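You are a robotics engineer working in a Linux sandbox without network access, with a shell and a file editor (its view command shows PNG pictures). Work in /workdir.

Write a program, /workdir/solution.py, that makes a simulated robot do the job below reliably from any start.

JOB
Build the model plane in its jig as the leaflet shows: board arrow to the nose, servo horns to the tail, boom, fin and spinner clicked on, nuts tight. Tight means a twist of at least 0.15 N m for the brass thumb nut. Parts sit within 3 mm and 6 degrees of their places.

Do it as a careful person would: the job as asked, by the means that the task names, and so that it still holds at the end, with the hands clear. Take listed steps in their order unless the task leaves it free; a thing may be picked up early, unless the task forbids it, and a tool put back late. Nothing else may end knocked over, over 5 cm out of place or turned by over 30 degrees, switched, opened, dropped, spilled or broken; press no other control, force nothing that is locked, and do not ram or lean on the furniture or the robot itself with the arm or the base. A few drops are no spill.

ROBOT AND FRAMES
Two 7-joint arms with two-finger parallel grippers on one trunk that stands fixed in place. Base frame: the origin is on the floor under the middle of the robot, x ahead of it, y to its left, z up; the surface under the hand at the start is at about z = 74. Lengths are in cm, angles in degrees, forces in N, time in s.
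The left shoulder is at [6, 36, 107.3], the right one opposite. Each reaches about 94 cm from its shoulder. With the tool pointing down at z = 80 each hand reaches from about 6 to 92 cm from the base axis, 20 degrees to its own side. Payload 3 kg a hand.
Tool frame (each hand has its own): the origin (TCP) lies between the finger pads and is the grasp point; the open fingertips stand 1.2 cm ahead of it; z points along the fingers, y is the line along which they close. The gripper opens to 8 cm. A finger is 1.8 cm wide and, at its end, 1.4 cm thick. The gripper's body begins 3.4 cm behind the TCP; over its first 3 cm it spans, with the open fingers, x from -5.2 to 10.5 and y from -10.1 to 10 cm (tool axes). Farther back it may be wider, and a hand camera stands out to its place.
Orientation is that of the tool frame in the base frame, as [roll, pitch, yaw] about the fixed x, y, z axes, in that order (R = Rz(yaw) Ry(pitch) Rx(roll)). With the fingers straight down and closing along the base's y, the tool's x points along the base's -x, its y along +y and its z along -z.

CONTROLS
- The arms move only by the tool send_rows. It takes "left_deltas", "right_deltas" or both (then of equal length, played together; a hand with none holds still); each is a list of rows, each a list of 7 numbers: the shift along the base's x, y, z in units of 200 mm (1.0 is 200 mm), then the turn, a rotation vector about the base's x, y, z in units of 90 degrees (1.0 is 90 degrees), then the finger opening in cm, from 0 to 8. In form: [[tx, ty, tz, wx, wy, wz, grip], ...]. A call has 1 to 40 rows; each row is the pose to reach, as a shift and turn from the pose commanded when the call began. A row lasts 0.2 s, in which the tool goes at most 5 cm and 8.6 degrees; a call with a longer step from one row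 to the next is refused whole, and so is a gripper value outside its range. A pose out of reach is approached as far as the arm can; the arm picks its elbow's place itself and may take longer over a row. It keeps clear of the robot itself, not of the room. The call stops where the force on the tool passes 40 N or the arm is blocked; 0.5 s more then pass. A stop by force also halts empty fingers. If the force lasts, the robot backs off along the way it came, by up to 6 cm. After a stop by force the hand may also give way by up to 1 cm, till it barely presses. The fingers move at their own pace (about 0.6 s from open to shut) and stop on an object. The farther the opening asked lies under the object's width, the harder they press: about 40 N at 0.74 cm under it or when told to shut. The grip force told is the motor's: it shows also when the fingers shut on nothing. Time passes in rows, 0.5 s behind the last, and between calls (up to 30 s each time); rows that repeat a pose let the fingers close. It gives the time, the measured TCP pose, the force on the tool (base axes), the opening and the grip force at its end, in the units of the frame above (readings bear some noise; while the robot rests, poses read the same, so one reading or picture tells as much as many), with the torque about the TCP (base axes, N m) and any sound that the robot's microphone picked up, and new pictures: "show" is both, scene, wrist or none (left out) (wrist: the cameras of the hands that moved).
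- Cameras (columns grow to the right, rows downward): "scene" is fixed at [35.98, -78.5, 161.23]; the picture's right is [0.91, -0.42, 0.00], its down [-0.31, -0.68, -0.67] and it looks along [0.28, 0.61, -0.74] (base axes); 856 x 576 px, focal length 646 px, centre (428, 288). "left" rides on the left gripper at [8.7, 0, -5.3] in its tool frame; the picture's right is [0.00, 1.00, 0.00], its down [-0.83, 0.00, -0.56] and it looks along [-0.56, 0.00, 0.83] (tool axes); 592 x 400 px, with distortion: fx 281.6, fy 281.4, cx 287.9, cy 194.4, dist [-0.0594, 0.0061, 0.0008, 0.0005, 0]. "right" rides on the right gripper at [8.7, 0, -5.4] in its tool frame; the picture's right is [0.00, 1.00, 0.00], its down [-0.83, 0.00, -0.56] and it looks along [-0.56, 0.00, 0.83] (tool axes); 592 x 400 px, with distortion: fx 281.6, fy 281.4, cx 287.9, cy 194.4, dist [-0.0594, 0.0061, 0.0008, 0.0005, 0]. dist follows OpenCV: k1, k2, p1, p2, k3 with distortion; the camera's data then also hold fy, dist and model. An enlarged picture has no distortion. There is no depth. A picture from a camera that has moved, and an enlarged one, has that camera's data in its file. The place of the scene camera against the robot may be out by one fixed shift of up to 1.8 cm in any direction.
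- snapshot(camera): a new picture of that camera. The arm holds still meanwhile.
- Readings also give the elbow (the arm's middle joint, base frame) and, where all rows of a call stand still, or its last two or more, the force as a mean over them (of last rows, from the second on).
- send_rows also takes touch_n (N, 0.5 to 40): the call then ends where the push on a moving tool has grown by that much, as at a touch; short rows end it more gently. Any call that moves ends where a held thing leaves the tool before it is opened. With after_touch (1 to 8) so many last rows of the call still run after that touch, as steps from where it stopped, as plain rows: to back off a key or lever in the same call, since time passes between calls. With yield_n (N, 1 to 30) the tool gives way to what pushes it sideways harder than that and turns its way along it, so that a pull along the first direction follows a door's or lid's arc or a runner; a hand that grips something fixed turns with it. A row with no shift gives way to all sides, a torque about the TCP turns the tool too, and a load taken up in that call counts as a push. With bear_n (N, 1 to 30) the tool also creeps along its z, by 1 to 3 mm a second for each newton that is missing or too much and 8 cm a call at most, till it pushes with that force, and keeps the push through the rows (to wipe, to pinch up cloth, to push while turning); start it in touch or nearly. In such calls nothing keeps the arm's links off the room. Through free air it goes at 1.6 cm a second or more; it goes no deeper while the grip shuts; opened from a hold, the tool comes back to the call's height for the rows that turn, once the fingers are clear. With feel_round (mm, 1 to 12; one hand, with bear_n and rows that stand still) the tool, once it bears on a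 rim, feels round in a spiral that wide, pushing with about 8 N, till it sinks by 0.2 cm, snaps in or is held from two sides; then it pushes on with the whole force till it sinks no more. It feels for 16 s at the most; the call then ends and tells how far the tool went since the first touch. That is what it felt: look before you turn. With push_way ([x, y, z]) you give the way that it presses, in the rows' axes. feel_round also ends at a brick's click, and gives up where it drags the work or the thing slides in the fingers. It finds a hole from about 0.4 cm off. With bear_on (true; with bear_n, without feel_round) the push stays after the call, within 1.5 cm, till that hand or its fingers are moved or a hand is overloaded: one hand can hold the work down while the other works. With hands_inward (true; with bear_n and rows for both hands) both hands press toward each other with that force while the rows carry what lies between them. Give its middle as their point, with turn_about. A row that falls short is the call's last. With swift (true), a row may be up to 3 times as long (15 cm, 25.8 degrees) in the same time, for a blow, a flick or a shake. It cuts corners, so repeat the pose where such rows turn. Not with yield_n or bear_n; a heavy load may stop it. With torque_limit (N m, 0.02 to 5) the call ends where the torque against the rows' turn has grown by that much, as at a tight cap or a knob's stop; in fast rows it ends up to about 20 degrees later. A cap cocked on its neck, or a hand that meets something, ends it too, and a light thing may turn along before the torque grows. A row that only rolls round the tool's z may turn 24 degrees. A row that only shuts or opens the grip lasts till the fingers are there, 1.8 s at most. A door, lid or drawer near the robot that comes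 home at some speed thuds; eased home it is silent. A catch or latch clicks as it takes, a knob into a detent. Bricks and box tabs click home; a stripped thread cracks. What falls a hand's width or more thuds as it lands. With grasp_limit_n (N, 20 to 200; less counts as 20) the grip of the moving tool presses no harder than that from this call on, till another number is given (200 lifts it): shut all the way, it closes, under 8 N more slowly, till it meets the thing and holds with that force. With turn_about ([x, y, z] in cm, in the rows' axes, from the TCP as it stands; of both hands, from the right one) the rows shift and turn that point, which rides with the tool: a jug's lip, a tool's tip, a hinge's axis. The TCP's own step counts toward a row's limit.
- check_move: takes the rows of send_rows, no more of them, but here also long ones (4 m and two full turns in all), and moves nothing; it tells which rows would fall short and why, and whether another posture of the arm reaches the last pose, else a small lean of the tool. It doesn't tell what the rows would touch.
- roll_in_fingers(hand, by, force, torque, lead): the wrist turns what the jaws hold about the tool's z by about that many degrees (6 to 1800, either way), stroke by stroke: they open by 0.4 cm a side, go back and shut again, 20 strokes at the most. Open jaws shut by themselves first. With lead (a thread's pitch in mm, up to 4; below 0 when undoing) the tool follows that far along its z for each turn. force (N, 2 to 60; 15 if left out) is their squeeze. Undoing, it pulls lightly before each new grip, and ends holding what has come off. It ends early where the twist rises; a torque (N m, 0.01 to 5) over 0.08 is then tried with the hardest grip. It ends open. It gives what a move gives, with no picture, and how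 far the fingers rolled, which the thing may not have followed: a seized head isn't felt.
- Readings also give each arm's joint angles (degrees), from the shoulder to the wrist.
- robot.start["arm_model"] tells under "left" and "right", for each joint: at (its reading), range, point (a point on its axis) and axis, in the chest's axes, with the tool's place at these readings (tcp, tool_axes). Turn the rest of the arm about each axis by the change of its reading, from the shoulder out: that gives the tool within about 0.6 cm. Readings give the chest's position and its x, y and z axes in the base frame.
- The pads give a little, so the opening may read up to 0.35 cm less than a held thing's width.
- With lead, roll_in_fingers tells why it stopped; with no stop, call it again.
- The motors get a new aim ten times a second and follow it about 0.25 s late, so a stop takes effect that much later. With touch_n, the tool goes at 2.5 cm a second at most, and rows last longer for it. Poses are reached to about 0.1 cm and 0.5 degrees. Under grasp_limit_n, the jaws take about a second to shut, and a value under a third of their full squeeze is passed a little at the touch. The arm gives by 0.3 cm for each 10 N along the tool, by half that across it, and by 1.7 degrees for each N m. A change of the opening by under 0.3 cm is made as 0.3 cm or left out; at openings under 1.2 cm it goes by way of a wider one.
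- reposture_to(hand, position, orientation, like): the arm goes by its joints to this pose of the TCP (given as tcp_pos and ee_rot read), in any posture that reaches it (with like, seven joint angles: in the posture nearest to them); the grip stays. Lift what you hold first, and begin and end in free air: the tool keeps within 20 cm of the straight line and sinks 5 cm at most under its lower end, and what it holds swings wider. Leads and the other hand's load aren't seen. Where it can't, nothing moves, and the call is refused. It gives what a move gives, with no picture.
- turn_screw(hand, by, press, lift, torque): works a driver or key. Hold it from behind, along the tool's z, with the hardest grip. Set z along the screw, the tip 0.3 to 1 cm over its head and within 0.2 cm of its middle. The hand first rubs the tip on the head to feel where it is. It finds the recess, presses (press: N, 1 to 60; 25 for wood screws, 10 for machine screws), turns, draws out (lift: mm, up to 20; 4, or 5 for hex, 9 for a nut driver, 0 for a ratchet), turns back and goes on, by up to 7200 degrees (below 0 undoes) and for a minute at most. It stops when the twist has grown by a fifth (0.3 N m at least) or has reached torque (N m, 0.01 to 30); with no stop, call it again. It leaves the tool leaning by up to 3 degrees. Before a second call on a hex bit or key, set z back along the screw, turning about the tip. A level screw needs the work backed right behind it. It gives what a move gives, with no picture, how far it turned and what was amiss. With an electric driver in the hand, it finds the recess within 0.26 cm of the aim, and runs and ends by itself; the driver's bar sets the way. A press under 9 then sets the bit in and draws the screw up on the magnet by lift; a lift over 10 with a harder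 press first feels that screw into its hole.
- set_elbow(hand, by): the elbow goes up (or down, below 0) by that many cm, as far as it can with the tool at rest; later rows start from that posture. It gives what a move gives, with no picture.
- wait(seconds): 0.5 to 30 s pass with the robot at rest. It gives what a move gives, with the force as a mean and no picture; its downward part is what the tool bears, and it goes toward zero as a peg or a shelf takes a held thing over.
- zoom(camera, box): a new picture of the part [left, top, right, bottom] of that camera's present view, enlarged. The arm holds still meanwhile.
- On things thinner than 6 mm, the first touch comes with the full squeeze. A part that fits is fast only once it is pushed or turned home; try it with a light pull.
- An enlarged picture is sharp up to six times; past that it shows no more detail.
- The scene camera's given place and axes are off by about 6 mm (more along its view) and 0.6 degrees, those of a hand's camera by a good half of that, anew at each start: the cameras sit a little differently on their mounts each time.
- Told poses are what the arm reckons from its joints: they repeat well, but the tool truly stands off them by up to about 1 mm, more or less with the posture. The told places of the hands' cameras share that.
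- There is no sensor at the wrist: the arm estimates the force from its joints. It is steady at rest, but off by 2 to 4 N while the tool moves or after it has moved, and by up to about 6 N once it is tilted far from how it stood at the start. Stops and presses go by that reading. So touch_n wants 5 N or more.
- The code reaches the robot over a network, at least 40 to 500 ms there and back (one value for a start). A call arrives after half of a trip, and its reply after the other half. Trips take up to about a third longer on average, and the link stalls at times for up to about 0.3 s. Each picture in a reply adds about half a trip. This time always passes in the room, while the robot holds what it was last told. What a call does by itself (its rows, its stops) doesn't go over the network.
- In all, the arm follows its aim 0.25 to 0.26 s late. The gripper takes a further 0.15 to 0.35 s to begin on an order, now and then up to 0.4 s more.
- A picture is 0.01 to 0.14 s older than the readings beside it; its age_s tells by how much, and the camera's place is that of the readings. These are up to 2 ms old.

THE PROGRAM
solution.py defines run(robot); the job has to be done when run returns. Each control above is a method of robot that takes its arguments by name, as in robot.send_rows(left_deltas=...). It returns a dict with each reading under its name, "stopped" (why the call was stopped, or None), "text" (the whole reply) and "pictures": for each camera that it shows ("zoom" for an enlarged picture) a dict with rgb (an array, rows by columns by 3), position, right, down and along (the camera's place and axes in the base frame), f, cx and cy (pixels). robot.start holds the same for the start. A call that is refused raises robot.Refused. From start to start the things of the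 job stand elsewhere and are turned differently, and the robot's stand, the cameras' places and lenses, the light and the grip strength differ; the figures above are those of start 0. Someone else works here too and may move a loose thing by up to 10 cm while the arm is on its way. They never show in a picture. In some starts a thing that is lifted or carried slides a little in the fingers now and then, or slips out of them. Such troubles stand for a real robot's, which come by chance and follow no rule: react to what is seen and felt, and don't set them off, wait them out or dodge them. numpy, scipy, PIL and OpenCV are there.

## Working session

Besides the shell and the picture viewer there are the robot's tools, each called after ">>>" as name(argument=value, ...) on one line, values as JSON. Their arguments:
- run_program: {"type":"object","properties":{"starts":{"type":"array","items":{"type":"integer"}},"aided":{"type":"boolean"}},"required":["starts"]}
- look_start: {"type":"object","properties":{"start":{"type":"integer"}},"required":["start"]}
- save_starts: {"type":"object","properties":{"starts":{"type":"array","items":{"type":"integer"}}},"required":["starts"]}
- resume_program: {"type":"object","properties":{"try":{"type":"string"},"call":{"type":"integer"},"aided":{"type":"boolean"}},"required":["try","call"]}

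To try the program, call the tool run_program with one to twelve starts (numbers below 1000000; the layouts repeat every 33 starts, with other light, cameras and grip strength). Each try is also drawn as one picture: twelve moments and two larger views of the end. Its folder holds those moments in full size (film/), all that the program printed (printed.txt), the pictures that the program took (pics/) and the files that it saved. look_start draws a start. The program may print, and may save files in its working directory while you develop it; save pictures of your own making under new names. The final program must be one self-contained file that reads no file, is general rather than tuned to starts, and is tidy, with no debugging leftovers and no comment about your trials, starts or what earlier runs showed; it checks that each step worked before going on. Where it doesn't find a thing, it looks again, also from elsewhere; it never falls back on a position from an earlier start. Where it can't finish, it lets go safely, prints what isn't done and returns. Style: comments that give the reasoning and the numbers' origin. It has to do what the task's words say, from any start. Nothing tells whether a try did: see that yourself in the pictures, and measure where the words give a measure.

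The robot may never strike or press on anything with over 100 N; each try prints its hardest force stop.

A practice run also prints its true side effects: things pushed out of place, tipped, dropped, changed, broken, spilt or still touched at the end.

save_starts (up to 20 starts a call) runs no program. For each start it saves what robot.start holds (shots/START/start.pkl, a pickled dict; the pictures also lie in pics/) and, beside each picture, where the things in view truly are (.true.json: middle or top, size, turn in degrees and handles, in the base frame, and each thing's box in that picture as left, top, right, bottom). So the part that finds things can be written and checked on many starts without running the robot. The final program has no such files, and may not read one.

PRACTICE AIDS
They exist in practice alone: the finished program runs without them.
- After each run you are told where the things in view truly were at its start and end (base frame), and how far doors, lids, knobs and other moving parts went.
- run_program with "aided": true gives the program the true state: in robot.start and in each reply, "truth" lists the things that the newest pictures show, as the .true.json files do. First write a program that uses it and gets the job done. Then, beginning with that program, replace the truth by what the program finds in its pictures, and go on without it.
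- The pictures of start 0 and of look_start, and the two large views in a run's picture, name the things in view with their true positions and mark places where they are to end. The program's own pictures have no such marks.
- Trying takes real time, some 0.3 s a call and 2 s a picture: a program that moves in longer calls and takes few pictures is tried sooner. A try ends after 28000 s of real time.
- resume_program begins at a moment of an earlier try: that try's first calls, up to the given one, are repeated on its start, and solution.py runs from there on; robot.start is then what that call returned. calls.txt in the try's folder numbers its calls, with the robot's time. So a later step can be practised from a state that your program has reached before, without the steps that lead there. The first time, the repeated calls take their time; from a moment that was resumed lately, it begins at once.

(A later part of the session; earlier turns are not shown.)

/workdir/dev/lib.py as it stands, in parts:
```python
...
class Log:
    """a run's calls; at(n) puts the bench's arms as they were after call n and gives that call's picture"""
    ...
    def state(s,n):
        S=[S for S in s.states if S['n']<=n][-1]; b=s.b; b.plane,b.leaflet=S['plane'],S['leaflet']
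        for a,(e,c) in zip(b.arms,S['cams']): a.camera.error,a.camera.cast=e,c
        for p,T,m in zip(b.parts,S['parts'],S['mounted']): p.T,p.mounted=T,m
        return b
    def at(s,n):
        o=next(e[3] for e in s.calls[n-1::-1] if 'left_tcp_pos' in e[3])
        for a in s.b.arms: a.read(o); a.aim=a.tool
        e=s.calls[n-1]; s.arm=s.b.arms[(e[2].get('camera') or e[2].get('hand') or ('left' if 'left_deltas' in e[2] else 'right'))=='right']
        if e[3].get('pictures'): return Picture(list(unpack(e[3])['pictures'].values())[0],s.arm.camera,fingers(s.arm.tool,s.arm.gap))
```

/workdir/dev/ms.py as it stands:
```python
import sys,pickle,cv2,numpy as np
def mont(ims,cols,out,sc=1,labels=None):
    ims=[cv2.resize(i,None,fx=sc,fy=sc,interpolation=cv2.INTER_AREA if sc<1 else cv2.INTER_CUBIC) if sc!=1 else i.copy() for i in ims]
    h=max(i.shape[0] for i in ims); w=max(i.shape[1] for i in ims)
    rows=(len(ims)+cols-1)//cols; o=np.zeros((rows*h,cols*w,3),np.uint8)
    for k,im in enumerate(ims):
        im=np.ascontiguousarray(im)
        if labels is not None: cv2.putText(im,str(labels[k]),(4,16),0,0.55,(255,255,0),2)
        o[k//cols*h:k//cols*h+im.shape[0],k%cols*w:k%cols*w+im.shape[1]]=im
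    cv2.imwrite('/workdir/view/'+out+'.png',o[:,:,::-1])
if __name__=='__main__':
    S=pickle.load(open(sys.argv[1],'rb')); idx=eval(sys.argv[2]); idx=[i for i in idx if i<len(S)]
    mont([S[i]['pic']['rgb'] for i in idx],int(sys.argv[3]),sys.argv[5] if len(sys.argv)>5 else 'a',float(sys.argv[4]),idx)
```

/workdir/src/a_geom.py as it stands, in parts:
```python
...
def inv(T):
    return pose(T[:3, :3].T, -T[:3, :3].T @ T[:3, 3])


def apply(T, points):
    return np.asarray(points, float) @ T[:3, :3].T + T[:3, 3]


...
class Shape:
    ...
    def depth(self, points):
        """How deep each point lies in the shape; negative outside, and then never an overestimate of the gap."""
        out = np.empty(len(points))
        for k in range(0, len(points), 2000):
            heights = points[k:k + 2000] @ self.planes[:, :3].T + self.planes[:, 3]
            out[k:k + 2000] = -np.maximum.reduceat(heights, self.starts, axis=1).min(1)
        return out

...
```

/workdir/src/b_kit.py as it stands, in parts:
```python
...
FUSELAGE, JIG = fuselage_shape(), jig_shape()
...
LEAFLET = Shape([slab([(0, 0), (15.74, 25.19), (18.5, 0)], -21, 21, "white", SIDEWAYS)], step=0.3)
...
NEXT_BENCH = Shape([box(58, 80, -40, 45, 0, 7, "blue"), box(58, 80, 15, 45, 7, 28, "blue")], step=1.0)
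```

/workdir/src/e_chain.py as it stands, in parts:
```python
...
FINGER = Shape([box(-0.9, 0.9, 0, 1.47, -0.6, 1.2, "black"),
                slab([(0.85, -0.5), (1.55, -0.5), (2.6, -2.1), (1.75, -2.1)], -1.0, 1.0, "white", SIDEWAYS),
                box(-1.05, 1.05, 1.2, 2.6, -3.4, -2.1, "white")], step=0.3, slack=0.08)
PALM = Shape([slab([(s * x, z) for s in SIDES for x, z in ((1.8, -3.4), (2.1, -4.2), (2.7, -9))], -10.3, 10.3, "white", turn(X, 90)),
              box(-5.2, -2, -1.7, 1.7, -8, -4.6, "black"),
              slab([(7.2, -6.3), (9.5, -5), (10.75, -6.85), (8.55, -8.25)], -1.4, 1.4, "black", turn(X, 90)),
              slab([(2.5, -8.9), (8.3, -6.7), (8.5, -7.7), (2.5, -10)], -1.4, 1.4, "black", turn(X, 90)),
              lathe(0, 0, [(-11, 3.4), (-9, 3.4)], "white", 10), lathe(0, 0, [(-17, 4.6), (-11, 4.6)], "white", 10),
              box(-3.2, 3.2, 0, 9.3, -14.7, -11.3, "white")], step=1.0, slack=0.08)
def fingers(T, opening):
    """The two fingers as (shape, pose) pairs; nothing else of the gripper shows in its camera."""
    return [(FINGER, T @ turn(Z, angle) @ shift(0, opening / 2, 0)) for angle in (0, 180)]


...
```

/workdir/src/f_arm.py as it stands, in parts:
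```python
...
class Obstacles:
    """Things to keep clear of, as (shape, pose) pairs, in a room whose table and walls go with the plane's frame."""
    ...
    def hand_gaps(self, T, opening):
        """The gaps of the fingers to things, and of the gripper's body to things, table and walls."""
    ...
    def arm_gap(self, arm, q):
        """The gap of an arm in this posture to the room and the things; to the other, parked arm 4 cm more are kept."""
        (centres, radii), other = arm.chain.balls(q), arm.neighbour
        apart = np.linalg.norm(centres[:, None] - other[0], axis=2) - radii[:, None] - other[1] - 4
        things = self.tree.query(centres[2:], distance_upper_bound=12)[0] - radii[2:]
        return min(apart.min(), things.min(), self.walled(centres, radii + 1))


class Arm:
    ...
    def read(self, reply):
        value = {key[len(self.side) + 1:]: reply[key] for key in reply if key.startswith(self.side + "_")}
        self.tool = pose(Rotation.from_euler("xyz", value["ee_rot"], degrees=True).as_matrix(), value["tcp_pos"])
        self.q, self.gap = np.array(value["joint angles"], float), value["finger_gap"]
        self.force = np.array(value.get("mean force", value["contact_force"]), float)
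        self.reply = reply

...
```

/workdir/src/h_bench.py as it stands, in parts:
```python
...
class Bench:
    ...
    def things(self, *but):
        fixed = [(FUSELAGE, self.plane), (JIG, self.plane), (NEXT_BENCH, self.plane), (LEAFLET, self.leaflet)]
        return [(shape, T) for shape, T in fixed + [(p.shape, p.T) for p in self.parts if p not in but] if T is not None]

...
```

```bash
cd /workdir; cat > /tmp/a.py <<'E'
exec(open('/workdir/dev/lib.py').read())
L=Log('043_start138'); b=L.state(285); L.at(287); arm=L.arm
T=arm.tool
names={id(FUSELAGE):'fus',id(JIG):'jig',id(LEAFLET):'leaf',id(NEXT_BENCH):'nb'}
for p in b.parts: names[id(p.shape)]=p.kind.name
for sh,P in b.things():
    o=Obstacles(b.plane,[(sh,P)])
    g=o.hand_gaps(T,8)
    if g[0]<2 or g[1]<2: 
        print(names[id(sh)],np.round(g,2),round(o.arm_gap(arm,arm.q),1))
        loc=apply(inv(T),o.points); d=PALM.depth(loc); k=d.argmax(); print('  palm nearest',loc[k],apply(inv(b.plane),o.points[k]))
        for s,F in fingers(T,8):
            loc=apply(inv(F),o.points); d=FINGER.depth(loc); k=d.argmax(); print('  finger',d[k],loc[k],apply(inv(b.plane),o.points[k]))
print([apply(F,s.points)[:,2].min()-b.plane[2,3] for s,F in fingers(T,8)])
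print(apply(inv(b.plane),T[:3,3]))
E
python /tmp/a.py; cat sims.out
```

```text
fus [1.85 0.52] -0.2
  palm nearest [-2.82 -7.39 -5.72] [0.31 6.5  7.32]
  finger -6.049508799894729 [-7.09 -4.85 -8.49] [8.15 4.5  9.13]
  finger -1.8487212230621537 [ 2.9   3.37 -5.24] [0.31 6.5  6.85]
jig [0.06 0.67] 1.5
  palm nearest [ 2.79 -3.13 -4.35] [ 2.2 13.4  6.8]
  finger -4.91488331393471 [ 2.74 -6.49  2.53] [ 2.2 14.6  0. ]
  finger -0.059611397943459155 [ 0.52 -0.04  1.26] [ 2.08 10.88  0.74]
red-tipped wing [0.14 2.15] 5.5
  palm nearest [-7.15  3.67 -2.45] [11.85  6.95  3.03]
  finger -0.13511540374347253 [-0.97  0.95  1.34] [10.55 13.67  0.31]
  finger -4.897401984898385 [ 4.29 -5.7   1.16] [8.69 9.43 0.02]
thumb nut [0.46 2.5 ] 5.7
  palm nearest [-1.31 -2.21  0.55] [ 4.05 10.67  1.25]
  finger -4.203679920065422 [-0.17 -5.17  1.63] [ 4.53 12.26  0.35]
  finger -0.4638668689790215 [ 0.04 -0.46  0.81] [ 2.35 11.41  1.25]
[np.float64(0.44233432354378976), np.float64(0.7354536471240323)]
[ 5.71 12.59  1.95]
```

```bash
cd /workdir; cat src/c_vision.py src/d_find.py
```

```text
# ----------------------------------------------------------------------------------------------
# Pictures, and fitting a shape's edges to them.
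# ----------------------------------------------------------------------------------------------

TABLE = 74.0

# Colours against the bare table's (which counts as grey of value 1): hue and its tolerance in degrees,
# then the spans of saturation and value.  Taken from the parts' pixels under different lights.
PAINTS = {"white": (0, 180, -1, 0.2, 1.27, 99), "black": (0, 180, -1, 2, 0, 0.42), "slate": (0, 180, -1, 0.22, 0.25, 0.78),
          "grey": (0, 180, -1, 0.22, 0.3, 0.88), "yellow": (47, 9, 0.5, 2, 0.3, 99), "brass": (46, 10, 0.42, 2, 0.2, 99),
          "orange": (19, 8, 0.42, 2, 0.3, 99), "red": (0, 11, 0.42, 2, 0.25, 99), "card": (31, 8, 0.24, 0.54, 0.6, 99),
          "wood": (32, 10, 0.26, 0.7, 0.25, 99), "purple": (262, 20, 0.17, 2, 0.3, 99), "blue": (221, 17, 0.35, 2, 0.25, 99),
          "mint": (135, 28, 0.11, 0.4, 0.8, 99), "green": (138, 22, 0.36, 2, 0.3, 99)}


def ramp(value, edge, width):
    return np.clip((value - edge) / width + 0.5, 0, 1)


class Camera:
    """What is known about one camera: how it sits against its told place, and how it shows the table's grey."""

    def __init__(self):
        self.error, self.cast = np.eye(4), None


class Picture:
    """One picture as from a plain pinhole camera.  T is the camera's pose: x right, y down, z ahead."""

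    def __init__(self, data, camera, hand=()):
        rgb = np.ascontiguousarray(data["rgb"][:, :, :3])
        self.height, self.width = rgb.shape[:2]
        # The told centre counts from the picture's corner, OpenCV from the first pixel's middle.
        self.f, self.centre = float(data["f"]), np.array([data["cx"], data["cy"]], float) - 0.5
        if data.get("dist") is not None:
            K = np.array([[self.f, 0, self.centre[0]], [0, data.get("fy", self.f), self.centre[1]], [0, 0, 1]])
            plain = K.copy()
            plain[1, 1] = self.f
            maps = cv2.initUndistortRectifyMap(K, np.array(data["dist"], float), None, plain,
                                               (self.width, self.height), cv2.CV_32FC1)
            rgb = cv2.remap(rgb, *maps, cv2.INTER_CUBIC, borderMode=cv2.BORDER_REPLICATE)
        self.rgb, self.camera, self.hand = rgb, camera, list(hand)
        axes = np.array([data["right"], data["down"], data["along"]], float).T
        self.told = pose(Rotation.from_matrix(axes).as_matrix(), data["position"])

    @property
    def T(self):
        return self.told @ self.camera.error

    @property
    def eye(self):
        return self.T[:3, 3]

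    @cached_property
    def smooth(self):
        return cv2.GaussianBlur(self.rgb.astype(np.float32), (0, 0), 0.8)

    def scale(self, point):
        """Pixels to the cm at that point."""
        return self.f / max(apply(inv(self.T), point)[2], 3)

    def pixels(self, local):
        """Where points given in the camera's frame show."""
        return self.centre + self.f * local[..., :2] / np.maximum(local[..., 2:], 1e-3)

    def project(self, points):
        return self.pixels(apply(inv(self.T), points))

    def inside(self, uv, border=0):
        return (uv[..., 0] >= border) & (uv[..., 0] <= self.width - 1 - border) \
            & (uv[..., 1] >= border) & (uv[..., 1] <= self.height - 1 - border)

    def on_level(self, uv, z):
        """The points at height z that show at these pixels."""
        uv = np.asarray(uv, float)
        rays = np.concatenate([(uv - self.centre) / self.f, np.ones(uv.shape[:-1] + (1,))], -1) @ self.T[:3, :3].T
        return self.eye + rays * (z - self.eye[2]) / np.minimum(rays[..., 2:], -1e-3)

    def covered(self, things, grown=0):
        """A mask of the pixels that these (shape, pose) pairs cover, grown by so many pixels."""
        mask = np.zeros((self.height, self.width), np.uint8)
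        for shape, T in things:
            M = inv(self.T) @ T
            for solid in shape.solids:
                local = apply(M, solid.points)
                front, back = local[local[:, 2] >= 1], local[local[:, 2] < 1]
                if len(front):
                    # What reaches behind the camera is cut off 1 cm ahead of it.
                    cuts = front[:, None] + (back - front[:, None]) * (front[:, None, 2:] - 1) / (front[:, None, 2:] - back[:, 2:])
                    uv = self.pixels(np.vstack([front, cuts.reshape(-1, 3)]))
                    cv2.fillConvexPoly(mask, cv2.convexHull((uv * 8).astype(np.int32)), 1, cv2.LINE_8, 3)
        return cv2.dilate(mask, np.ones((2 * grown + 1,) * 2, np.uint8)) > 0

    def paints(self, hidden):
        """For each paint, how well each pixel agrees with it (0 to 255).  Most of what isn't hidden is table."""
        rgb = cv2.GaussianBlur(self.rgb.astype(np.float32), (0, 0), 0.6) + 1
        few, bare = rgb[::6, ::6], ~hidden[::6, ::6] | hidden.all()
        if self.camera.cast is None:
            self.camera.cast = np.median(few[bare] / few[bare].mean(1, keepdims=True), axis=0)
        few = few / self.camera.cast
        bare &= np.ptp(few, axis=2) < 0.2 * few.max(2)
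        # The table's brightness varies with shadows: take the median over a third of a radian round each pixel.
        level = np.where(bare, few.max(2), np.median(few.max(2)[bare]) if bare.any() else 128)
        level = cv2.medianBlur(np.clip(level, 1, 255).astype(np.uint8), int(self.f / 36) * 2 + 1)
        level = cv2.resize(level.astype(np.float32), (self.width, self.height))
        hue, saturation, value = cv2.split(cv2.cvtColor(rgb / self.camera.cast / level[..., None], cv2.COLOR_RGB2HSV))
        # A white part in the plane's shade is only brighter than that shade: what is left when spots under 3.3 cm go.
        size = int(3.3 * self.f / max(self.eye[2] - TABLE, 10))
        shade = cv2.morphologyEx(np.where(hidden | (saturation > 0.3), 9, value), cv2.MORPH_OPEN, np.ones((size, size), np.uint8))
        values = {"white": value / np.clip(shade + 0.08, 0.5, 1)}
        return {name: (255 * ramp(tolerance, np.abs((hue - h + 180) % 360 - 180), 5 if tolerance < 180 else 1e-3)
                       * ramp(saturation, s0, 0.08) * ramp(s1, saturation, 0.08)
                       * ramp(values.get(name, value), v0, 0.15 * v0 + 1e-3) * ramp(v1, value, 0.15)).astype(np.uint8)
                for name, (h, tolerance, s0, s1, v0, v1) in PAINTS.items()}


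class Trace:
    """The edges of a shape that should show in a picture, and the steps in colour found beside them.

    `reach` is how many pixels to either side are searched; `others` are (shape, pose) pairs that may hide it.
    """

    def __init__(self, picture, shape, T, reach, others=(), most=500, region=None):
        self.picture = picture
        M = inv(picture.T) @ T
        eye = inv(M)[:3, 3]
        rays = unit(eye - shape.at)
        c1, c2 = np.sum(shape.n1 * rays, 1), np.sum(shape.n2 * rays, 1)
        i = np.flatnonzero(np.where(shape.smooth, c1 * c2 < 0, np.maximum(c1, c2) > 0.1))
        if region is not None:
            i = i[region(shape.at[i])]
        local = apply(M, shape.at[i])
        uv = picture.pixels(local)
        seen = (local[:, 2] > 1) & picture.inside(uv, 4)
        i, local, uv = i[seen], local[seen], uv[seen]
        tangent = picture.pixels(local + shape.along[i] @ M[:3, :3].T * shape.length[i, None]) - uv
        run = np.cumsum(np.linalg.norm(tangent, axis=1))
        spacing = max(2.5, run[-1] / (1.5 * most)) if len(run) else 1
        pick = np.flatnonzero(np.diff(np.floor(run / spacing), prepend=0) > 0)
        pick = pick[~shape.hides(eye, shape.at[i[pick]])]
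        for other, place in [*others, *picture.hand]:
            N = inv(place) @ T
            pick = pick[~other.hides(apply(N, eye), apply(N, shape.at[i[pick]]), other.slack)]
        self.index = i[pick]
        self.at, self.uv, self.tangent = shape.at[self.index], uv[pick], unit(tangent[pick])
        self.outline = (c1 * c2)[self.index] < 0
        self.normal = self.tangent[:, ::-1] * (1, -1)
        self._search(int(np.ceil(reach)) + 1)

    def _search(self, reach, keep=4):
        n = len(self.at)
        self.offset, self.strength = np.zeros((n, keep)), np.zeros((n, keep))
        if not n:
            return
        s = np.arange(-reach - 1, reach + 2)
        line = self.uv[:, None] + s[None, :, None] * self.normal[:, None]
        profile = sum(cv2.remap(self.picture.smooth, (line + k * self.tangent[:, None]).astype(np.float32), None,
                                cv2.INTER_LINEAR, borderMode=cv2.BORDER_REPLICATE) for k in (-1.5, 0, 1.5)) / 3
        step = np.linalg.norm(profile[:, 2:] - profile[:, :-2], axis=2) / (2 * np.sqrt(3))
        before, here, after = step[:, :-2], step[:, 1:-1], step[:, 2:]
        # A peak counts by how far it stands over its flanks, which leaves out soft shadows.
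        padded = np.pad(step, ((0, 0), (3, 3)), mode="edge")
        flank = (padded[:, 1:-7] + padded[:, 7:-1]) / 2
        peak = np.where((here >= before) & (here > after), np.maximum(here - 0.7 * flank, 0), 0)
        best = np.argsort(-peak, axis=1)[:, :keep]
        fine = 0.5 * (before - after) / np.minimum(before - 2 * here + after, -1e-6)
        rows = np.arange(n)[:, None]
        self.offset[:, :best.shape[1]] = best - (reach - 1) + np.clip(fine[rows, best], -0.5, 0.5)
        # Grain gives steps of under 1 grey level a pixel; from about 4 on, a step is surely an edge.
        self.strength[:, :best.shape[1]] = peak[rows, best] ** 2 / (peak[rows, best] ** 2 + 2.0 ** 2)

    def misfit(self, M, sigma):
        """For the shape at pose M in the camera's frame: each point's distance to its edge in pixels,
        how much to trust that, and the distance's derivative by the point's place in the camera's frame."""
        local = apply(M, self.at)
        moved = np.sum((self.picture.pixels(local) - self.uv) * self.normal, 1)
        gaps = self.offset - moved[:, None]
        chance = self.strength * np.exp(-0.5 * (gaps / sigma) ** 2)
        total = chance.sum(1)
        gap = (chance * gaps).sum(1) / (total + 1e-12)
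        scale = self.picture.f / local[:, 2:]
        slope = np.c_[self.normal * scale, -np.sum(self.normal * local[:, :2], 1, keepdims=True) * scale / local[:, 2:]]
        return gap, total / (total + 0.25), slope

    def support(self, M, sigma=1.0):
        """For each point, how surely an edge lies within about sigma pixels of it (0 to 1)."""
        moved = np.sum((self.picture.pixels(apply(M, self.at)) - self.uv) * self.normal, 1)
        return (self.strength * np.exp(-0.5 * ((self.offset - moved[:, None]) / sigma) ** 2)).max(1)


class Fit:
    """A shape's pose, moved so that its edges fall on those in the pictures.

    `spread` says how far off the pose T may be: three shifts and three angles, in `axes`, about `pivot`.
    `slack` is how far beside each edge to search (cm).  Afterwards `T` is the pose, `moved` the nudge that led
    to it, `covariance` that nudge's, and `support` the share of the `count` edge points that were found.
    """

    def __init__(self, shape, T, pictures, spread, slack, axes=np.eye(4), pivot=None, others=(), region=None):
        middle = apply(T, shape.middle) if pivot is None else pivot
        spread = np.r_[spread[:3], np.radians(spread[3:])]
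        self.T, self.frame, self.moved, self.covariance = T, pose(axes, middle), np.zeros(6), np.diag(spread ** 2)
        self.support, self.count, self.proof = 0.0, 0, 0.0
        reach = slack
        while True:
            traces = [Trace(p, shape, self.T, min(reach * p.scale(middle) + 2, 70), others, region=region) for p in pictures]
            traces = [t for t in traces if len(t.at) >= 8]
            if not traces:
                return
            # The shapes are right to about 0.15 mm, and no edge is found to better than a pixel.
            floor = [max(1.0, 0.015 * t.picture.scale(middle)) for t in traces]
            sigmas = [max(low, reach * t.picture.scale(middle) / 3) for low, t in zip(floor, traces)]
            if reach == slack:
                self.moved = self._guess(traces, sigmas, spread, slack)
                sigmas = [max(low, sigma / 2) for low, sigma in zip(floor, sigmas)]
            for _ in range(5):
                self.T = self.frame @ nudge(self.moved) @ inv(self.frame) @ T
                H, b = np.diag(spread ** -2), -self.moved / spread ** 2
                for t, sigma in zip(traces, sigmas):
                    gap, trust, J = self._slopes(t, sigma)
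                    # Errors along an edge go together: a picture is worth some 40 separate measurements.
                    weight = trust * min(1, 40 / len(gap)) / (sigma / 2) ** 2
                    # An outline that is 0.06 mm too wide all round shows just like one that is nearer.
                    swell = np.sum(unit(t.uv - t.uv.mean(0)) * t.normal, 1) * 0.006 * t.picture.scale(middle)
                    pull = (J - np.outer(swell, (swell * weight) @ J) / (swell ** 2 @ weight + 1)).T * weight
                    H, b = H + pull @ J, b + pull @ gap
                self.moved += np.linalg.solve(H, b)
            self.T = self.frame @ nudge(self.moved) @ inv(self.frame) @ T
            if reach < slack and sigmas == floor:
                break
            reach /= 2.5
        found = np.concatenate([t.support(inv(t.picture.T) @ self.T, 1.3 * sigma) for t, sigma in zip(traces, sigmas)])
        self.support, self.count, self.covariance = found.mean(), len(found), np.linalg.inv(H)
        # A glimpse of a few edge points proves little: by chance, a fifth of them meet some edge.
        self.proof = self.support + (0.2 - self.support) / (1 + self.count / (20 * shape.radius))

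    def _slopes(self, trace, sigma):
        to_camera = inv(trace.picture.T)
        gap, trust, slope = trace.misfit(to_camera @ self.T, sigma)
        slope = slope @ (to_camera @ self.frame)[:3, :3]
        return gap, trust, np.c_[slope, np.cross(apply(inv(self.frame) @ self.T, trace.at) - self.moved[:3], slope)]

    def _guess(self, traces, sigmas, spread, slack):
        """The best of many trial nudges, lest an edge be drawn to its neighbour."""
        lever = np.linalg.norm(apply(inv(self.frame) @ self.T, traces[0].at), axis=1).mean()
        size = np.minimum(spread, slack / 2 / np.array([1, 1, 1, lever, lever, lever]))
        draws = size * np.random.default_rng(0).normal(size=(600, 6)) * np.linspace(0, 1.2, 600)[:, None] ** 0.5
        score = -0.5 * np.sum((draws / spread) ** 2, 1)
        for t, sigma in zip(traces, sigmas):
            few = slice(None, None, len(t.at) // 150 + 1)
            moved = draws @ self._slopes(t, sigma)[2][few].T
            near = t.strength[few] * np.exp(-2 * ((t.offset[few] - moved[..., None]) / sigma) ** 2)
            score += near.max(2).mean(1) * min(len(t.at), 100)
        return draws[score.argmax()]


# ----------------------------------------------------------------------------------------------
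# Finding things by their colours.
# ----------------------------------------------------------------------------------------------

class View:
    """A picture's colours, with the pixels struck out that known things cover."""

    def __init__(self, picture, known):
        self.picture = picture
        self.hidden = picture.covered([*known, *picture.hand], 2)
        self.paints = np.array(list(picture.paints(self.hidden).values()))

    def strike(self, shape, T):
        self.hidden |= self.picture.covered([(shape, T)], 2)

    def sample(self, paint, points):
        """How well the pixels at these points agree with the paints of these numbers, and whether they are in view."""
        T = self.picture.T.astype(points.dtype)
        uv = self.picture.pixels((points - T[:3, 3]) @ T[:3, :3])
        inside = self.picture.inside(uv)
        u, v = np.where(inside, np.moveaxis(uv, -1, 0) + 0.5, 0).astype(int)
        seen = inside & ~self.hidden[v, u]
        return seen * self.paints[paint, v, u] / np.float32(255), seen

    def blobs(self, paint, z, area):
        """The patches of that paint, taken to lie at height z: how unlike the area (cm2) each is, and its middle."""
        mask = (self.paints[list(PAINTS).index(paint)] > 127) & ~self.hidden
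        _, _, stats, centres = cv2.connectedComponentsWithStats(mask.astype(np.uint8))
        points = self.picture.on_level(centres[1:], z)
        depth = np.maximum(apply(inv(self.picture.T), points)[:, 2], 1)
        unlike = np.abs(np.log(stats[1:, cv2.CC_STAT_AREA] * (depth / self.picture.f) ** 2 / area))
        return [blob for blob in zip(unlike, points) if blob[0] < 2.3]


class Pattern:
    """Coloured spots on a shape in one way of lying, to be laid over views.  It is anchored at the middle of its
    `key` paint, or of the patch on one `side` where that paint shows as two."""

    def __init__(self, shape, rest, key, spots=350, side=0):
        area = sum(solid.hull.area for solid in shape.solids)
        points, normals, paints = shape.surface(np.sqrt(area / spots))
        sky = apply(inv(rest), [*ring(0, 0, 40, 28, 6), (0, 0, 50)])
        open_sky = np.mean([~shape.hides(eye, points + 0.02 * normals) for eye in sky], 0)
        points, normals = apply(rest, points), normals @ rest[:3, :3].T
        keep = np.array([paint in PAINTS for paint in paints]) & (open_sky > 0.2)
        self.points, self.normals = points[keep], normals[keep]
        self.paint = np.array([list(PAINTS).index(paint) for paint in paints[keep]])
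        # Open faces show their paint best, and a small patch of another paint tells more than its size.
        self.weight = open_sky[keep] ** 2
        self.weight /= np.sqrt(np.bincount(self.paint, self.weight))[self.paint]
        self.weight /= self.weight.sum()
        keyed = (paints[keep] == key) * (np.clip(self.normals[:, 2], 0, 1) + 0.1) * open_sky[keep] \
            * (side * self.points[:, 1] >= 0)
        self.shape, self.rest, self.key, self.shows = shape, rest, key, keyed.any()
        if self.shows:
            self.anchor, self.area = keyed @ self.points / keyed.sum(), keyed.sum() * area / spots

    def placed(self, x, y, z, yaw):
        return shift(x, y, z) @ turn(Z, np.degrees(yaw)) @ shift(*-self.anchor[:2]) @ self.rest

    def tally(self, views, R, anchors):
        """For rows of turns, and of places for the anchor: the weight of the spots that show their paint,
        and of those that show at all."""
        R = R.astype(np.float32).swapaxes(1, 2)
        points = (self.points - self.anchor).astype(np.float32) @ R + anchors[:, None].astype(np.float32)
        normals = self.normals.astype(np.float32) @ R
        right, seen = np.zeros((2, len(R)))
        for view in views:
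            facing = (normals @ unit(view.picture.eye - points.mean(1)).astype(np.float32)[..., None])[..., 0]
            weight = self.weight * np.maximum(facing, 0)
            agree, shows = view.sample(self.paint, points)
            right += np.sum(weight * agree, 1)
            seen += np.sum(weight * shows, 1)
        return right, seen

    def agreement(self, views, trials, z):
        """The tally for rows of (x, y, yaw) on the level z."""
        return self.tally(views, spin(Z, trials[:, 2]), np.c_[trials[:, :2], np.full(len(trials), z + self.anchor[2])])

    def slanted(self, views, T, random):
        """The merit and pose of the best that comes of shifting and tipping the pose T, at random and ever less."""
        M = T @ inv(self.rest) @ shift(*self.anchor)
        views = [v for v in views if v.picture.inside(v.picture.project(M[:3, 3]), -40)]
        for size in (0.4, 0.3, 0.3, 0.2, 0.15, 0.1, 0.07, 0.05):
            draws = size * random.normal(size=(150, 6)) * np.linspace(0, 1, 150)[:, None] ** 0.5
            R = Rotation.from_rotvec(draws[:, 3:]).as_matrix() @ M[:3, :3]
            anchors = M[:3, 3] + draws[:, :3] * (1, 1, 2) * min(self.shape.radius, 3)
            right, seen = self.tally(views, R, anchors)
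            i = np.argmax(right - 0.5 * seen)
            M = pose(R[i], anchors[i])
        return right[i] - 0.5 * seen[i], M @ shift(*-self.anchor) @ self.rest

    def search(self, views, seed, z, yaws):
        """The best places near the seed, each turned another way: (merit, share of the spots that agree, pose)."""
        at = np.r_[seed[:2], z + self.anchor[2]]
        views = [v for v in views if v.picture.inside(v.picture.project(at), -40)]
        trials = np.c_[np.tile(seed[:2], (len(yaws), 1)), yaws]
        right, seen = self.agreement(views, trials, z)
        merit = right - 0.5 * seen
        peaks = np.flatnonzero((merit >= np.roll(merit, 1)) & (merit >= np.roll(merit, -1)) & (right > 0.3 * seen))
        steps = np.array(list(itertools.product((0, -1, 1), repeat=3)), float)
        radius = np.linalg.norm(self.points - self.anchor, axis=1).max()
        found = []
        for best in trials[peaks[np.argsort(-merit[peaks])[:3]]]:
            for step in min(0.25 * radius, 1.2) * np.array([1, 1, 0.7, 0.5, 0.3, 0.2, 0.1]):
                near = best + steps * (step, step, step / radius)
                right, seen = self.agreement(views, near, z)
                i = np.argmax(right - 0.5 * seen)
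                best = near[i]
            found.append((right[i] - 0.5 * seen[i], right[i] / (seen[i] + 0.03), self.placed(*best[:2], z, best[2])))
        return found


def candidates(patterns, views, z, allowed):
    """Places on the level z where one of the patterns fits the views, best first."""
    found = []
    for pattern in patterns:
        seeds = []
        blobs = [blob for view in views for blob in view.blobs(pattern.key, z + pattern.anchor[2], pattern.area)]
        for _, point in sorted(blobs, key=lambda blob: blob[0]):
            if allowed(point) and all(np.linalg.norm(point - seed) > 0.5 + 0.2 * pattern.shape.radius for seed in seeds):
                seeds.append(point)
        for seed in seeds[:12]:
            found += pattern.search(views, seed, z, np.radians(np.arange(0, 360, 10)))
    return sorted(found, key=lambda f: -f[0])
```

```bash
cd /workdir; cat src/d_kinds.py src/g_grip.py; cat sims.out
```

```text
# ----------------------------------------------------------------------------------------------
# The parts: how each can lie, where it can be held, and where it goes.
# ----------------------------------------------------------------------------------------------

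def spins(count):
    return [turn(Z, 360 * k / count) for k in range(count)]


def site(axis, x, y, z, cost=0.0):
    """Two opposite faces (or lines, on a round body) for the pads: those of this box across that axis.
    The cost marks a poorer hold, such as one far from where the part is pushed home."""
    return axis, np.array([x, y, z], float), cost


class Kind:
    """`rests` are the ways it lies on the table as turns about x and y, the `usual` first ones being those of a
    part that was laid out rather than dropped.  `alike` are the turns that leave it looking the same."""

    def __init__(self, name, shape, keys, rests, sites, alike=1, usual=1, halves=(0,)):
        self.name, self.shape, self.keys, self.sites, self.usual = name, shape, keys.split(), sites, usual
        self.alike, self.round, self.halves = spins(alike), alike > 4, halves
        self.card = any(solid.paint == "card" for solid in shape.solids)
        turns = [turn(X, a) @ turn(Y, b) for a, b in rests]
        self.rests = [shift(0, 0, -apply(R, shape.points)[:, 2].min()) @ R for R in turns]

    def same(self, A, B, cm, degrees):
        """Whether two poses of it agree that well."""
        slant = np.degrees(np.arccos(np.clip(A[:3, 2] @ B[:3, 2], -1, 1)))
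        return np.linalg.norm(apply(A, self.shape.middle) - apply(B, self.shape.middle)) < cm \
            and (slant if self.round else min(angle_between(A @ S, B) for S in self.alike)) < degrees

    def nearest(self, T, to):
        """Of the poses that look like T, the one that is turned most like `to`."""
        return min((T @ S for S in self.alike), key=lambda A: angle_between(A, to))

    def levelled(self, T):
        """The same pose, but of a round part on its side with its y axis level."""
        if self.round and abs(T[2, 2]) < 0.7:
            return T @ turn(Z, np.degrees(np.arctan2(-T[2, 1], -T[2, 0])))
        return T

    def grounded(self, T, z):
        """The pose raised or lowered to rest on the level z."""
        return shift(0, 0, z - apply(T, self.shape.points)[:, 2].min()) @ T

    def settled(self, T, z):
        """The pose that it rocks to, about its lowest edge, when let go on the level z."""
        ups = np.array([S[:3, :3] @ rest[2, :3] for rest in self.rests for S in self.alike]) @ T[:3, :3].T
        edge = min(apply(T, self.shape.points), key=lambda point: point[2])
        rock = pose(rotation(np.cross(ups[ups[:, 2].argmax()], Z)), edge) @ shift(*-edge)
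        return self.levelled(self.grounded(rock @ T, z))

    @cached_property
    def grips(self):
        """Half a turn brings a round part's grips onto those with the fingers swapped."""
        grips = []
        for site, sign in itertools.product(self.sites, SIDES[self.round:]):
            y, z, x = np.roll(np.eye(3), -site[0], 0)
            square = pose(np.c_[sign * x, sign * y, z], site[1].mean(1))
            grips += [Grip(self.shape, site, square @ turn(Y, angle)) for angle in range(0, 360, 10)]
        return grips

    def pinches(self, up):
        """Grips from about `up` (in its own frame), along its faces and at any slant that the jaws can make good;
        the squarest come first."""
        skews = (0,) if self.round and abs(up[2]) > 0.7 else range(-45, 46, 15)
        slants = [(turn(Z, skew) @ turn(X, roll) @ turn(Y, pitch), (skew / 25) ** 2 + (roll / 15) ** 2 + (pitch / 50) ** 2)
                  for skew, roll, pitch in itertools.product(skews, range(-20, 21, 10), range(-30, 51, 10))]
        found = []
        for site, sign in itertools.product(self.sites, SIDES[self.round:]):
            y = sign * np.eye(3)[site[0]]
            if abs(y @ up) < 0.25:
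                x = unit(np.cross(up, y))
                room = max(np.abs(x) @ np.ptp(site[1], axis=1) - 1.2, 0)
                for along in np.linspace(-room / 2, room / 2, 1 + int(np.ceil(room / 1.5))):
                    square = pose(np.c_[x, y, np.cross(x, y)], site[1].mean(1) + along * x)
                    found += [(cost + site[2] / 3 + abs(along) / 8, site, square @ slant) for slant, cost in slants]
        return (Grip(self.shape, site, T) for _, site, T in sorted(found, key=lambda f: f[0]))

    @cached_property
    def patterns(self):
        """For each rest, by the first of the key paints that shows in it."""
        return [[next(p for p in (Pattern(self.shape, rest, key, side=side) for key in self.keys) if p.shows)
                 for side in self.halves] for rest in self.rests]


UP, OVER, LEFT, RIGHT, FRONT, BACK = (0, 0), (180, 0), (90, 0), (-90, 0), (0, 90), (0, -90)

SERVO = Kind("servo", servo_shape(), "white", [UP, LEFT, RIGHT],
             [site(1, (-1.4, 1.4), (-0.65, 0.65), (0, 2.6)), site(0, (-1.95, 1.95), (-0.64, 0.64), (1.85, 2.05), 1)])
RECEIVER = Kind("receiver", receiver_shape(), "purple", [UP, LEFT, FRONT],
                [site(1, (-0.95, 0.95), (-2, 2), (0.15, 1.65)), site(0, (-1.1, 1.1), (-1.85, 1.85), (0.15, 1.65))], 2)
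BATTERY = Kind("battery", battery_shape(), "yellow", [UP, OVER, LEFT],
               [site(1, (-2.85, 2.85), (-1.5, 1.5), (0.25, 1.95)), site(0, (-3.1, 3.1), (-1.25, 1.25), (0.25, 1.95), 1)], 2)
SPACER = Kind("spacer", spacer_shape(), "blue", [UP, FRONT], [site(1, (0, 0), (-0.6, 0.6), (0.05, 1.25))], 24)
BOARD = Kind("board", board_shape(), "mint", [UP, OVER],
             [site(1, (-1.1, 1.1), (-2.5, 2.5), (0, 1.1)),
              *[site(0, (-1.1, 1.1), (y - 0.25, y + 0.25), (0.16, 1.1), 2) for y in (-2.25, 2.25)]])
BOOM = Kind("boom", boom_shape(), "orange", [UP, LEFT, RIGHT],
            [site(1, (-2, 2), (-1, 1), (0, 2)), site(2, (-2, 2), (-1, 1), (0, 2), 2),
             *[site(axis, (x - 2.3, x + 2.3), (-0.7, 0.7), (0, 1.4), 1) for axis in (1, 2) for x in (-4.4, -9)],
             site(1, (-15.8, -11.4), (-1, 1), (0, 1.4), 2), site(0, (-15.05, -12.15), (0, 0), (1.4, 3.65), 2)], usual=3)
TAILPLANE = Kind("tailplane", tailplane_shape(), "card", [UP, OVER],
                 [site(1, (-2.2, 2.2), (-0.8, 0.8), (0.3, 1.2)), site(0, (-2.2, 2.2), (-0.8, 0.8), (0.3, 1.2), 0.5)],
                 halves=SIDES)
FIN = Kind("fin", fin_shape(), "card", [(96.4, 0), (-96.4, 0), UP],
           [site(0, (-2.2, 2.2), (-0.9, 0.9), (0, 1.4)), site(1, (-2.2, 2.2), (-0.9, 0.9), (0, 1.4)),
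            site(2, (-2.2, 2.2), (-0.9, -0.3), (0, 1.4), 2), site(2, (-2.2, 2.2), (0.3, 0.9), (0, 1.4), 2)], usual=2)
WINGS = [Kind(f"{paint}-tipped wing", wing_shape(s, paint), paint + " card", [UP, (180 + 12 * s, 0)],
              [site(1, (-2.4, 2.4), (-0.9, 0.9), (0.3, 3)), site(0, (-2.4, 2.4), (-0.9, 0.9), (0.3, 3), 0.6)])
         for s, paint in ((1, "red"), (-1, "green"))]
BRIDGE = Kind("bridge", bridge_shape(), "orange", [UP],
              [site(0, (-1.3, 1.3), (y - 2, y + 2), (0, 0.79), abs(y) / 3) for y in (0, 4.7)], 2)
NUT = Kind("thumb nut", nut_shape(), "brass", [UP, OVER, FRONT], [site(1, (0, 0), (-1.2, 1.2), (0.4, 1.25))], 24)
MOTOR = Kind("motor", motor_shape(), "red", [UP, (0, 101.7)], [site(1, (0, 0), (-1.4, 1.4), (0.4, 2.82))], 4)
PROPELLER = Kind("propeller", propeller_shape(), "black", [UP], [site(1, (0, 0), (-0.75, 0.75), (0, 1))], 2)
SPINNER = Kind("spinner", spinner_shape(), "white", [(0, 97), UP], [site(1, (0, 0), (-1.1, 1.1), (0, 1.16))], 24, usual=2)

# Large and distinct parts are looked for first, so that their pixels can't be taken for a smaller one's.
KIT = [*WINGS, TAILPLANE, FIN, BOOM, BRIDGE, BATTERY, PROPELLER, MOTOR, BOARD, RECEIVER, *[NUT] * 2, *[SPACER] * 4,
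       *[SERVO] * 2, SPINNER]


class Part:
    """One piece of the kit.  T is its pose (None while unknown), `in_hand` its pose in the tool that holds it.
    `pushes` counts how often it was let go in its place without being home."""

    def __init__(self, kind):
        self.kind, self.shape = kind, kind.shape
        self.T, self.in_hand, self.last_seen, self.pushes, self.mounted = None, None, None, 0, False

    @property
    def level(self):
        """The height of what it lies on."""
        return apply(self.T, self.shape.points)[:, 2].min()

    def lose(self, near):
        self.T, self.in_hand, self.last_seen, self.pushes = None, None, near, 0


class Step:
    """One part's place, as a pose in the frame of what it goes on: an earlier step's part, or else the fuselage.

    It comes in against `out` (in that frame) and is guided over the last `lead` cm.  `fix` is how it is made fast.
    What goes on `level` doesn't drop the last of the way by itself.
    """

    def __init__(self, kind, place, lead, on=None, out=Z, fix=None):
        self.kind, self.place, self.lead, self.on, self.out, self.fix = kind, place, lead, on, np.array(out), fix
        self.part, self.level = None, on is not None and on.kind is MOTOR


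def leaflet_steps():
    """The steps in the leaflet's order.  Heights are sums of the parts' own; leads are those of pegs and pockets."""
    boom = Step(BOOM, shift(-15.21, 0, PAD_TOP), 1.63, fix="click")
    motor = Step(MOTOR, shift(13.09, 0, SHAFT_Z) @ turn(Y, 90), 3.1)
    return [*[Step(SERVO, shift(-5.8, 1.7 * s, FLOOR), 1.0) for s in SIDES],
            Step(RECEIVER, shift(-10.4, 0, FLOOR), 0.6), Step(BATTERY, shift(9.2, 0, FLOOR), 0.8),
            *[Step(SPACER, shift(1.8 * s, 1.8 * t, FLOOR), 2.4) for s in SIDES for t in SIDES],
            Step(BOARD, shift(0, 0, FLOOR + 1.3), 1.1), boom,
            Step(TAILPLANE, shift(-13.6, 0, 1.4), 2.4, boom), Step(FIN, shift(-13.6, 0, 2.6), 1.2, boom, fix="click"),
            *[Step(wing, shift(2.8, 5.5 * s, PAD_TOP), 4.84) for wing, s in zip(WINGS, (1, -1))],
            Step(BRIDGE, shift(4.0, 0, PAD_TOP + 3.0), 1.84),
            *[Step(NUT, shift(4.0, 5.5 * s, PAD_TOP + 3.79), 1.05, fix="thread") for s in SIDES], motor,
            Step(PROPELLER, shift(0, 0, 3.35), 2.13, motor), Step(SPINNER, shift(0, 0, 4.35), 1.13, motor, fix="click")]


# ----------------------------------------------------------------------------------------------
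# Grips, and the room that the hand needs for them.
# ----------------------------------------------------------------------------------------------

class Front:
    """How far ahead along z a shape reaches over each point of the xy plane, when it is grown by a margin."""

    def __init__(self, shape, grown, cell):
        self.cell, self.low = cell, shape.points.min(0)[:2] - grown - 2 * cell
        self.high, self.most = shape.points.max(0)[:2] + grown + 2 * cell, shape.points[:, 2].max() + grown
        xy = np.stack(np.meshgrid(*map(np.arange, self.low, self.high + cell, (cell, cell)), indexing="ij"), -1)
        self.z = np.full(xy.shape[:2], -np.inf, np.float32)
        for solid in shape.solids:
            rise = np.where(np.abs(solid.planes[:, 2]) < 1e-6, 1e-6, solid.planes[:, 2])
            meets = (grown - solid.planes[:, 3] - xy @ solid.planes[:, :2].T) / rise
            ahead, behind = meets[..., rise > 0].min(2), meets[..., rise < 0].max(2)
            self.z = np.where(ahead > behind, np.maximum(self.z, ahead), self.z)
        self.z[[0, -1]] = self.z[:, [0, -1]] = -np.inf

    def travel(self, x, y, z, sideways, most):
        """How far the shape can go along z, up to `most`, before it meets a point: for each shift along x."""
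        near = (y > self.low[1]) & (y < self.high[1]) & (z < most + self.most) \
            & (x > self.low[0] + sideways[0]) & (x < self.high[0] + sideways[-1])
        i = np.clip(((x[near] - sideways[:, None] - self.low[0]) / self.cell + 0.5).astype(int), 0, len(self.z) - 1)
        j = ((y[near] - self.low[1]) / self.cell + 0.5).astype(int)
        return (z[near] - self.z[i, j]).min(1, initial=most + 1)


class Margin:
    """The gaps to keep: from each open pad to the part, from the fingers and from the body to all else."""

    def __init__(self, pads, tips, body, cost):
        self.pads, self.tips, self.body, self.cost = pads, tips, body, cost

    @cached_property
    def fronts(self):
        return Front(FINGER, self.tips, 0.02), Front(PALM, self.body, 0.15)

    def travel(self, points, width, sideways, most, give=0.17):
        """How far the tool can go along its z among these points, while its fingers are free to open, and to
        squeeze till the pads have given."""
        x, y, z = points[points[:, 2] > -24].T
        beside = np.abs(y) - np.clip(np.abs(y) - 0.7, width / 2 - give, width / 2 + self.pads)
        return np.minimum(self.fronts[0].travel(x, beside, z, sideways, most), self.fronts[1].travel(x, y, z, sideways, most))


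# A part on the table is known to about 1 mm; in the fuselage, the part itself guides the hand.
TAKING = Margin(0.6, 0.3, 1.0, 0), Margin(0.3, 0.12, 0.5, 1.5)
LEAVING = Margin(0.35, 0.17, 0.8, 0), Margin(0.12, 0.08, 0.4, 1.0)
OWN = Margin(0.5, 0.1, 0.5, 0)


class Grip:
    """The tool's axes on a site of a part.  T is the tool's pose in the part's frame with the TCP midway between the
    site's faces; from there it may be shifted `sideways` (tool x) and `deeper` (tool z), at the `costs` of that grid.
    Where the pads stand askew to the faces, they need more `width` than the part's `thickness`.
    The part reaches `ahead` of the TCP by that much."""

    def __init__(self, shape, site, T):
        axis, self.bounds, self.cost = site
        self.shape, self.axis, self.T, self.thickness = shape, axis, T, np.ptp(self.bounds[axis])
        wide, _, deep = np.abs(T[:3, :3].T) @ (np.ptp(self.bounds, axis=1) * (np.arange(3) != axis)) / 2
        self.askew, self.ahead = abs(T[axis, 1]) < 0.999, apply(inv(T), shape.points)[:, 2].max()
        self.sideways = np.linspace(-0.5, 0.5, 5) if self.askew else np.linspace(-1, 1, 15) * (wide + 0.3)
        self.deeper = np.arange(-deep - 0.9, deep + 0.3, 0.05)

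    @cached_property
    def faces(self):
        """Points a mm apart on each of the two faces, in the tool's frame."""
        spans = [np.linspace(a, b, 2 + int((b - a) / 0.1) if b > a else 1) for a, b in self.bounds]
        return apply(inv(self.T), [np.stack(np.meshgrid(*spans[:self.axis], face, *spans[self.axis + 1:]), -1).reshape(-1, 3)
                                   for face in self.bounds[self.axis]])

    @cached_property
    def width(self):
        return 2 * np.abs(self.faces[np.abs(self.faces[..., 0]) < 1.05 + self.sideways[-1], 1]).max(initial=self.thickness / 2)

    @cached_property
    def costs(self):
        sizes = np.delete(np.ptp(self.bounds, axis=1), self.axis)
        # The pad is 1.8 cm square and ends 1.2 cm ahead of the TCP; its outer mm isn't counted on.
        covered = np.min([(np.abs(x - self.sideways[:, None]) < 0.78).astype(float) @ (np.abs(z[:, None] - self.deeper - 0.3) < 0.8)
                          for x, _, z in self.faces.transpose(0, 2, 1)], 0)
        share = covered / self.faces.shape[1] / np.prod(np.minimum(1.6 / np.maximum(sizes, 1e-3), 1))
        costs = 3 * (1 - np.minimum(share, 1)) ** 2 + 0.25 * np.abs(self.sideways)[:, None] + 0.1 * np.abs(self.deeper + 0.3)
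        free = OWN.travel(apply(inv(self.T), self.shape.cloud), self.width, self.sideways, self.deeper[-1], -OWN.tips - 0.04)
        return np.where((share > 0.28) & (self.deeper < free[:, None]) & (self.width < 7.4), self.cost + costs, np.inf)

    def at(self, index):
        i, j = np.unravel_index(index, self.costs.shape)
        return self.T @ shift(self.sideways[i], 0, self.deeper[j])

    def crowding(self, T, points, table, margins):
        """Over the grid of shifts: the cost of the widest margin that fits, when the part has the pose T."""
        tool, costs = T @ self.T, np.full(self.costs.shape, np.inf)
        height = tool[2, 3] - table + tool[2, 0] * self.sideways[:, None] + tool[2, 2] * self.deeper
        local = None
        for margin in reversed(margins):
            tips = (FINGER.points + (0, self.width / 2 + margin.pads, 0)) * np.array([[(1, 1, 1)], [(1, -1, 1)]])
            lowest = min((tips @ tool[2, :3]).min() - min(margin.tips, 0.17), (PALM.points @ tool[2, :3]).min() - margin.body)
            fits = (height + lowest > 0) & np.isfinite(self.costs)
            if not fits.any():
                break
            local = (points - tool[:3, 3].astype(np.float32)) @ tool[:3, :3].astype(np.float32) if local is None else local
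            costs[fits & (self.deeper < margin.travel(local, self.width, self.sideways, self.deeper[-1])[:, None])] = margin.cost
        return costs
```

```bash
cd /workdir; ls -la --time-style=full-iso runs/04[3]_*/sim.txt runs/039_*/sim.txt 2>/dev/null | awk '{print $7,$9}'; grep -n "self.log\|checkpoint" src/*.py | cut -c1-170
```

```text
07:12:15.704738802 runs/043_start141/sim.txt
07:13:07.195232239 runs/043_start150/sim.txt
src/h_bench.py:204:        self.log("cal", len(sightings), show(self.plane), [show(c.error) for c in cameras], "rest", np.std([(m - J @ step)[:3] for J, m, _ in sightings
src/h_bench.py:222:        self.log("leaflet", contrast.max(), fit.support, show(inv(self.plane) @ fit.T))
src/h_bench.py:268:                self.log(f"{kind.name:18s} merit {most:.2f}", " ".join(f"{s:.2f}/{f.proof:.2f}" for f, s in fits), show(places[-1][1].T))
src/i_plan.py:422:        self.log("  pushes", [(round(m, 1), round(l, 2)) for m, l, _ in sorted(tries, key=lambda t: -t[0])[:5]])
src/j_job.py:72:            self.log("  aloft", part.kind.name, f"{here[0].proof:.2f} {best.proof:.2f}/{best.count}", show(inv(self.plane) @ best.T), proud, self.obstacle
src/j_job.py:100:        self.log("  sight", f"{fit.support:.2f}/{fit.count}", fit.moved[:3], np.degrees(fit.moved[3:]))
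src/j_job.py:145:        self.log("  shut", "gap %.2f of %.2f" % (arm.gap, move.grip.width), arm.reply[arm.side + "_grasp_force"])
src/j_job.py:160:        self.log("  hold", f"{firm.support:.2f} {slid.support:.2f}/{firm.count}", firm.moved[:3], np.degrees(firm.moved[3:]), slid.moved[:3], np.degrees(
src/j_job.py:174:        self.log("  base", f"{fit.support:.2f}/{fit.count}", fit.moved[:3], np.degrees(fit.moved[3:]), np.sqrt(np.diag(fit.covariance))[:3] * 10)
src/j_job.py:190:        self.log("  down", left)
src/j_job.py:202:        self.log("  drawn", left)
src/j_job.py:212:        self.log("  pushed", left)
src/j_job.py:227:            self.log(part.kind.name, "rake", describe(push))
src/j_job.py:235:        self.log("  on", "left %.2f" % ((arm.tool - tool)[:3, 3] @ out), apply(inv(tool), arm.tool[:3, 3]), arm.force, arm.clicked, said(arm))
src/j_job.py:255:            self.log("  in", "left %.2f of %.2f" % (left, way), arm.force, (arm.reply["stopped"] or "")[:60], arm.clicked)
src/j_job.py:274:            self.log("  press", newtons, arm.tool[:3, 3], arm.force, said(arm))
src/j_job.py:283:            self.log("  roll", arm.tool[:3, 3], arm.gap, said(arm))
src/j_job.py:307:        self.log("  seat", f"{fit.support:.2f}/{fit.count}", fit.moved[:3] + start * Z, np.degrees(fit.moved[3:]))
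src/j_job.py:338:        self.log(part.kind.name, "mount" if move.put.step else "stick" if move.put.errand else type(move).__name__.lower(), describe(move))
src/j_job.py:354:            self.checkpoint()
src/j_job.py:358:            self.log("  TROUBLE", trouble)
src/j_job.py:361:            self.checkpoint()
src/j_job.py:368:            self.log(step.kind.name, "blocked by", blocker.kind.name)
src/j_job.py:403:                self.log("  review", part.kind.name, f"{fit.support:.2f}/{fit.count}", fit.moved[:3])
src/j_job.py:438:                self.log("  TROUBLE outside", trouble)
src/j_job.py:481:            self.log("  propeller turned by %.1f" % angle, f"{fit.support:.2f}/{fit.count}", arm.side, arm.tool[:3, 0])
src/j_job.py:503:                self.checkpoint()
src/j_job.py:519:    def checkpoint(self):
```

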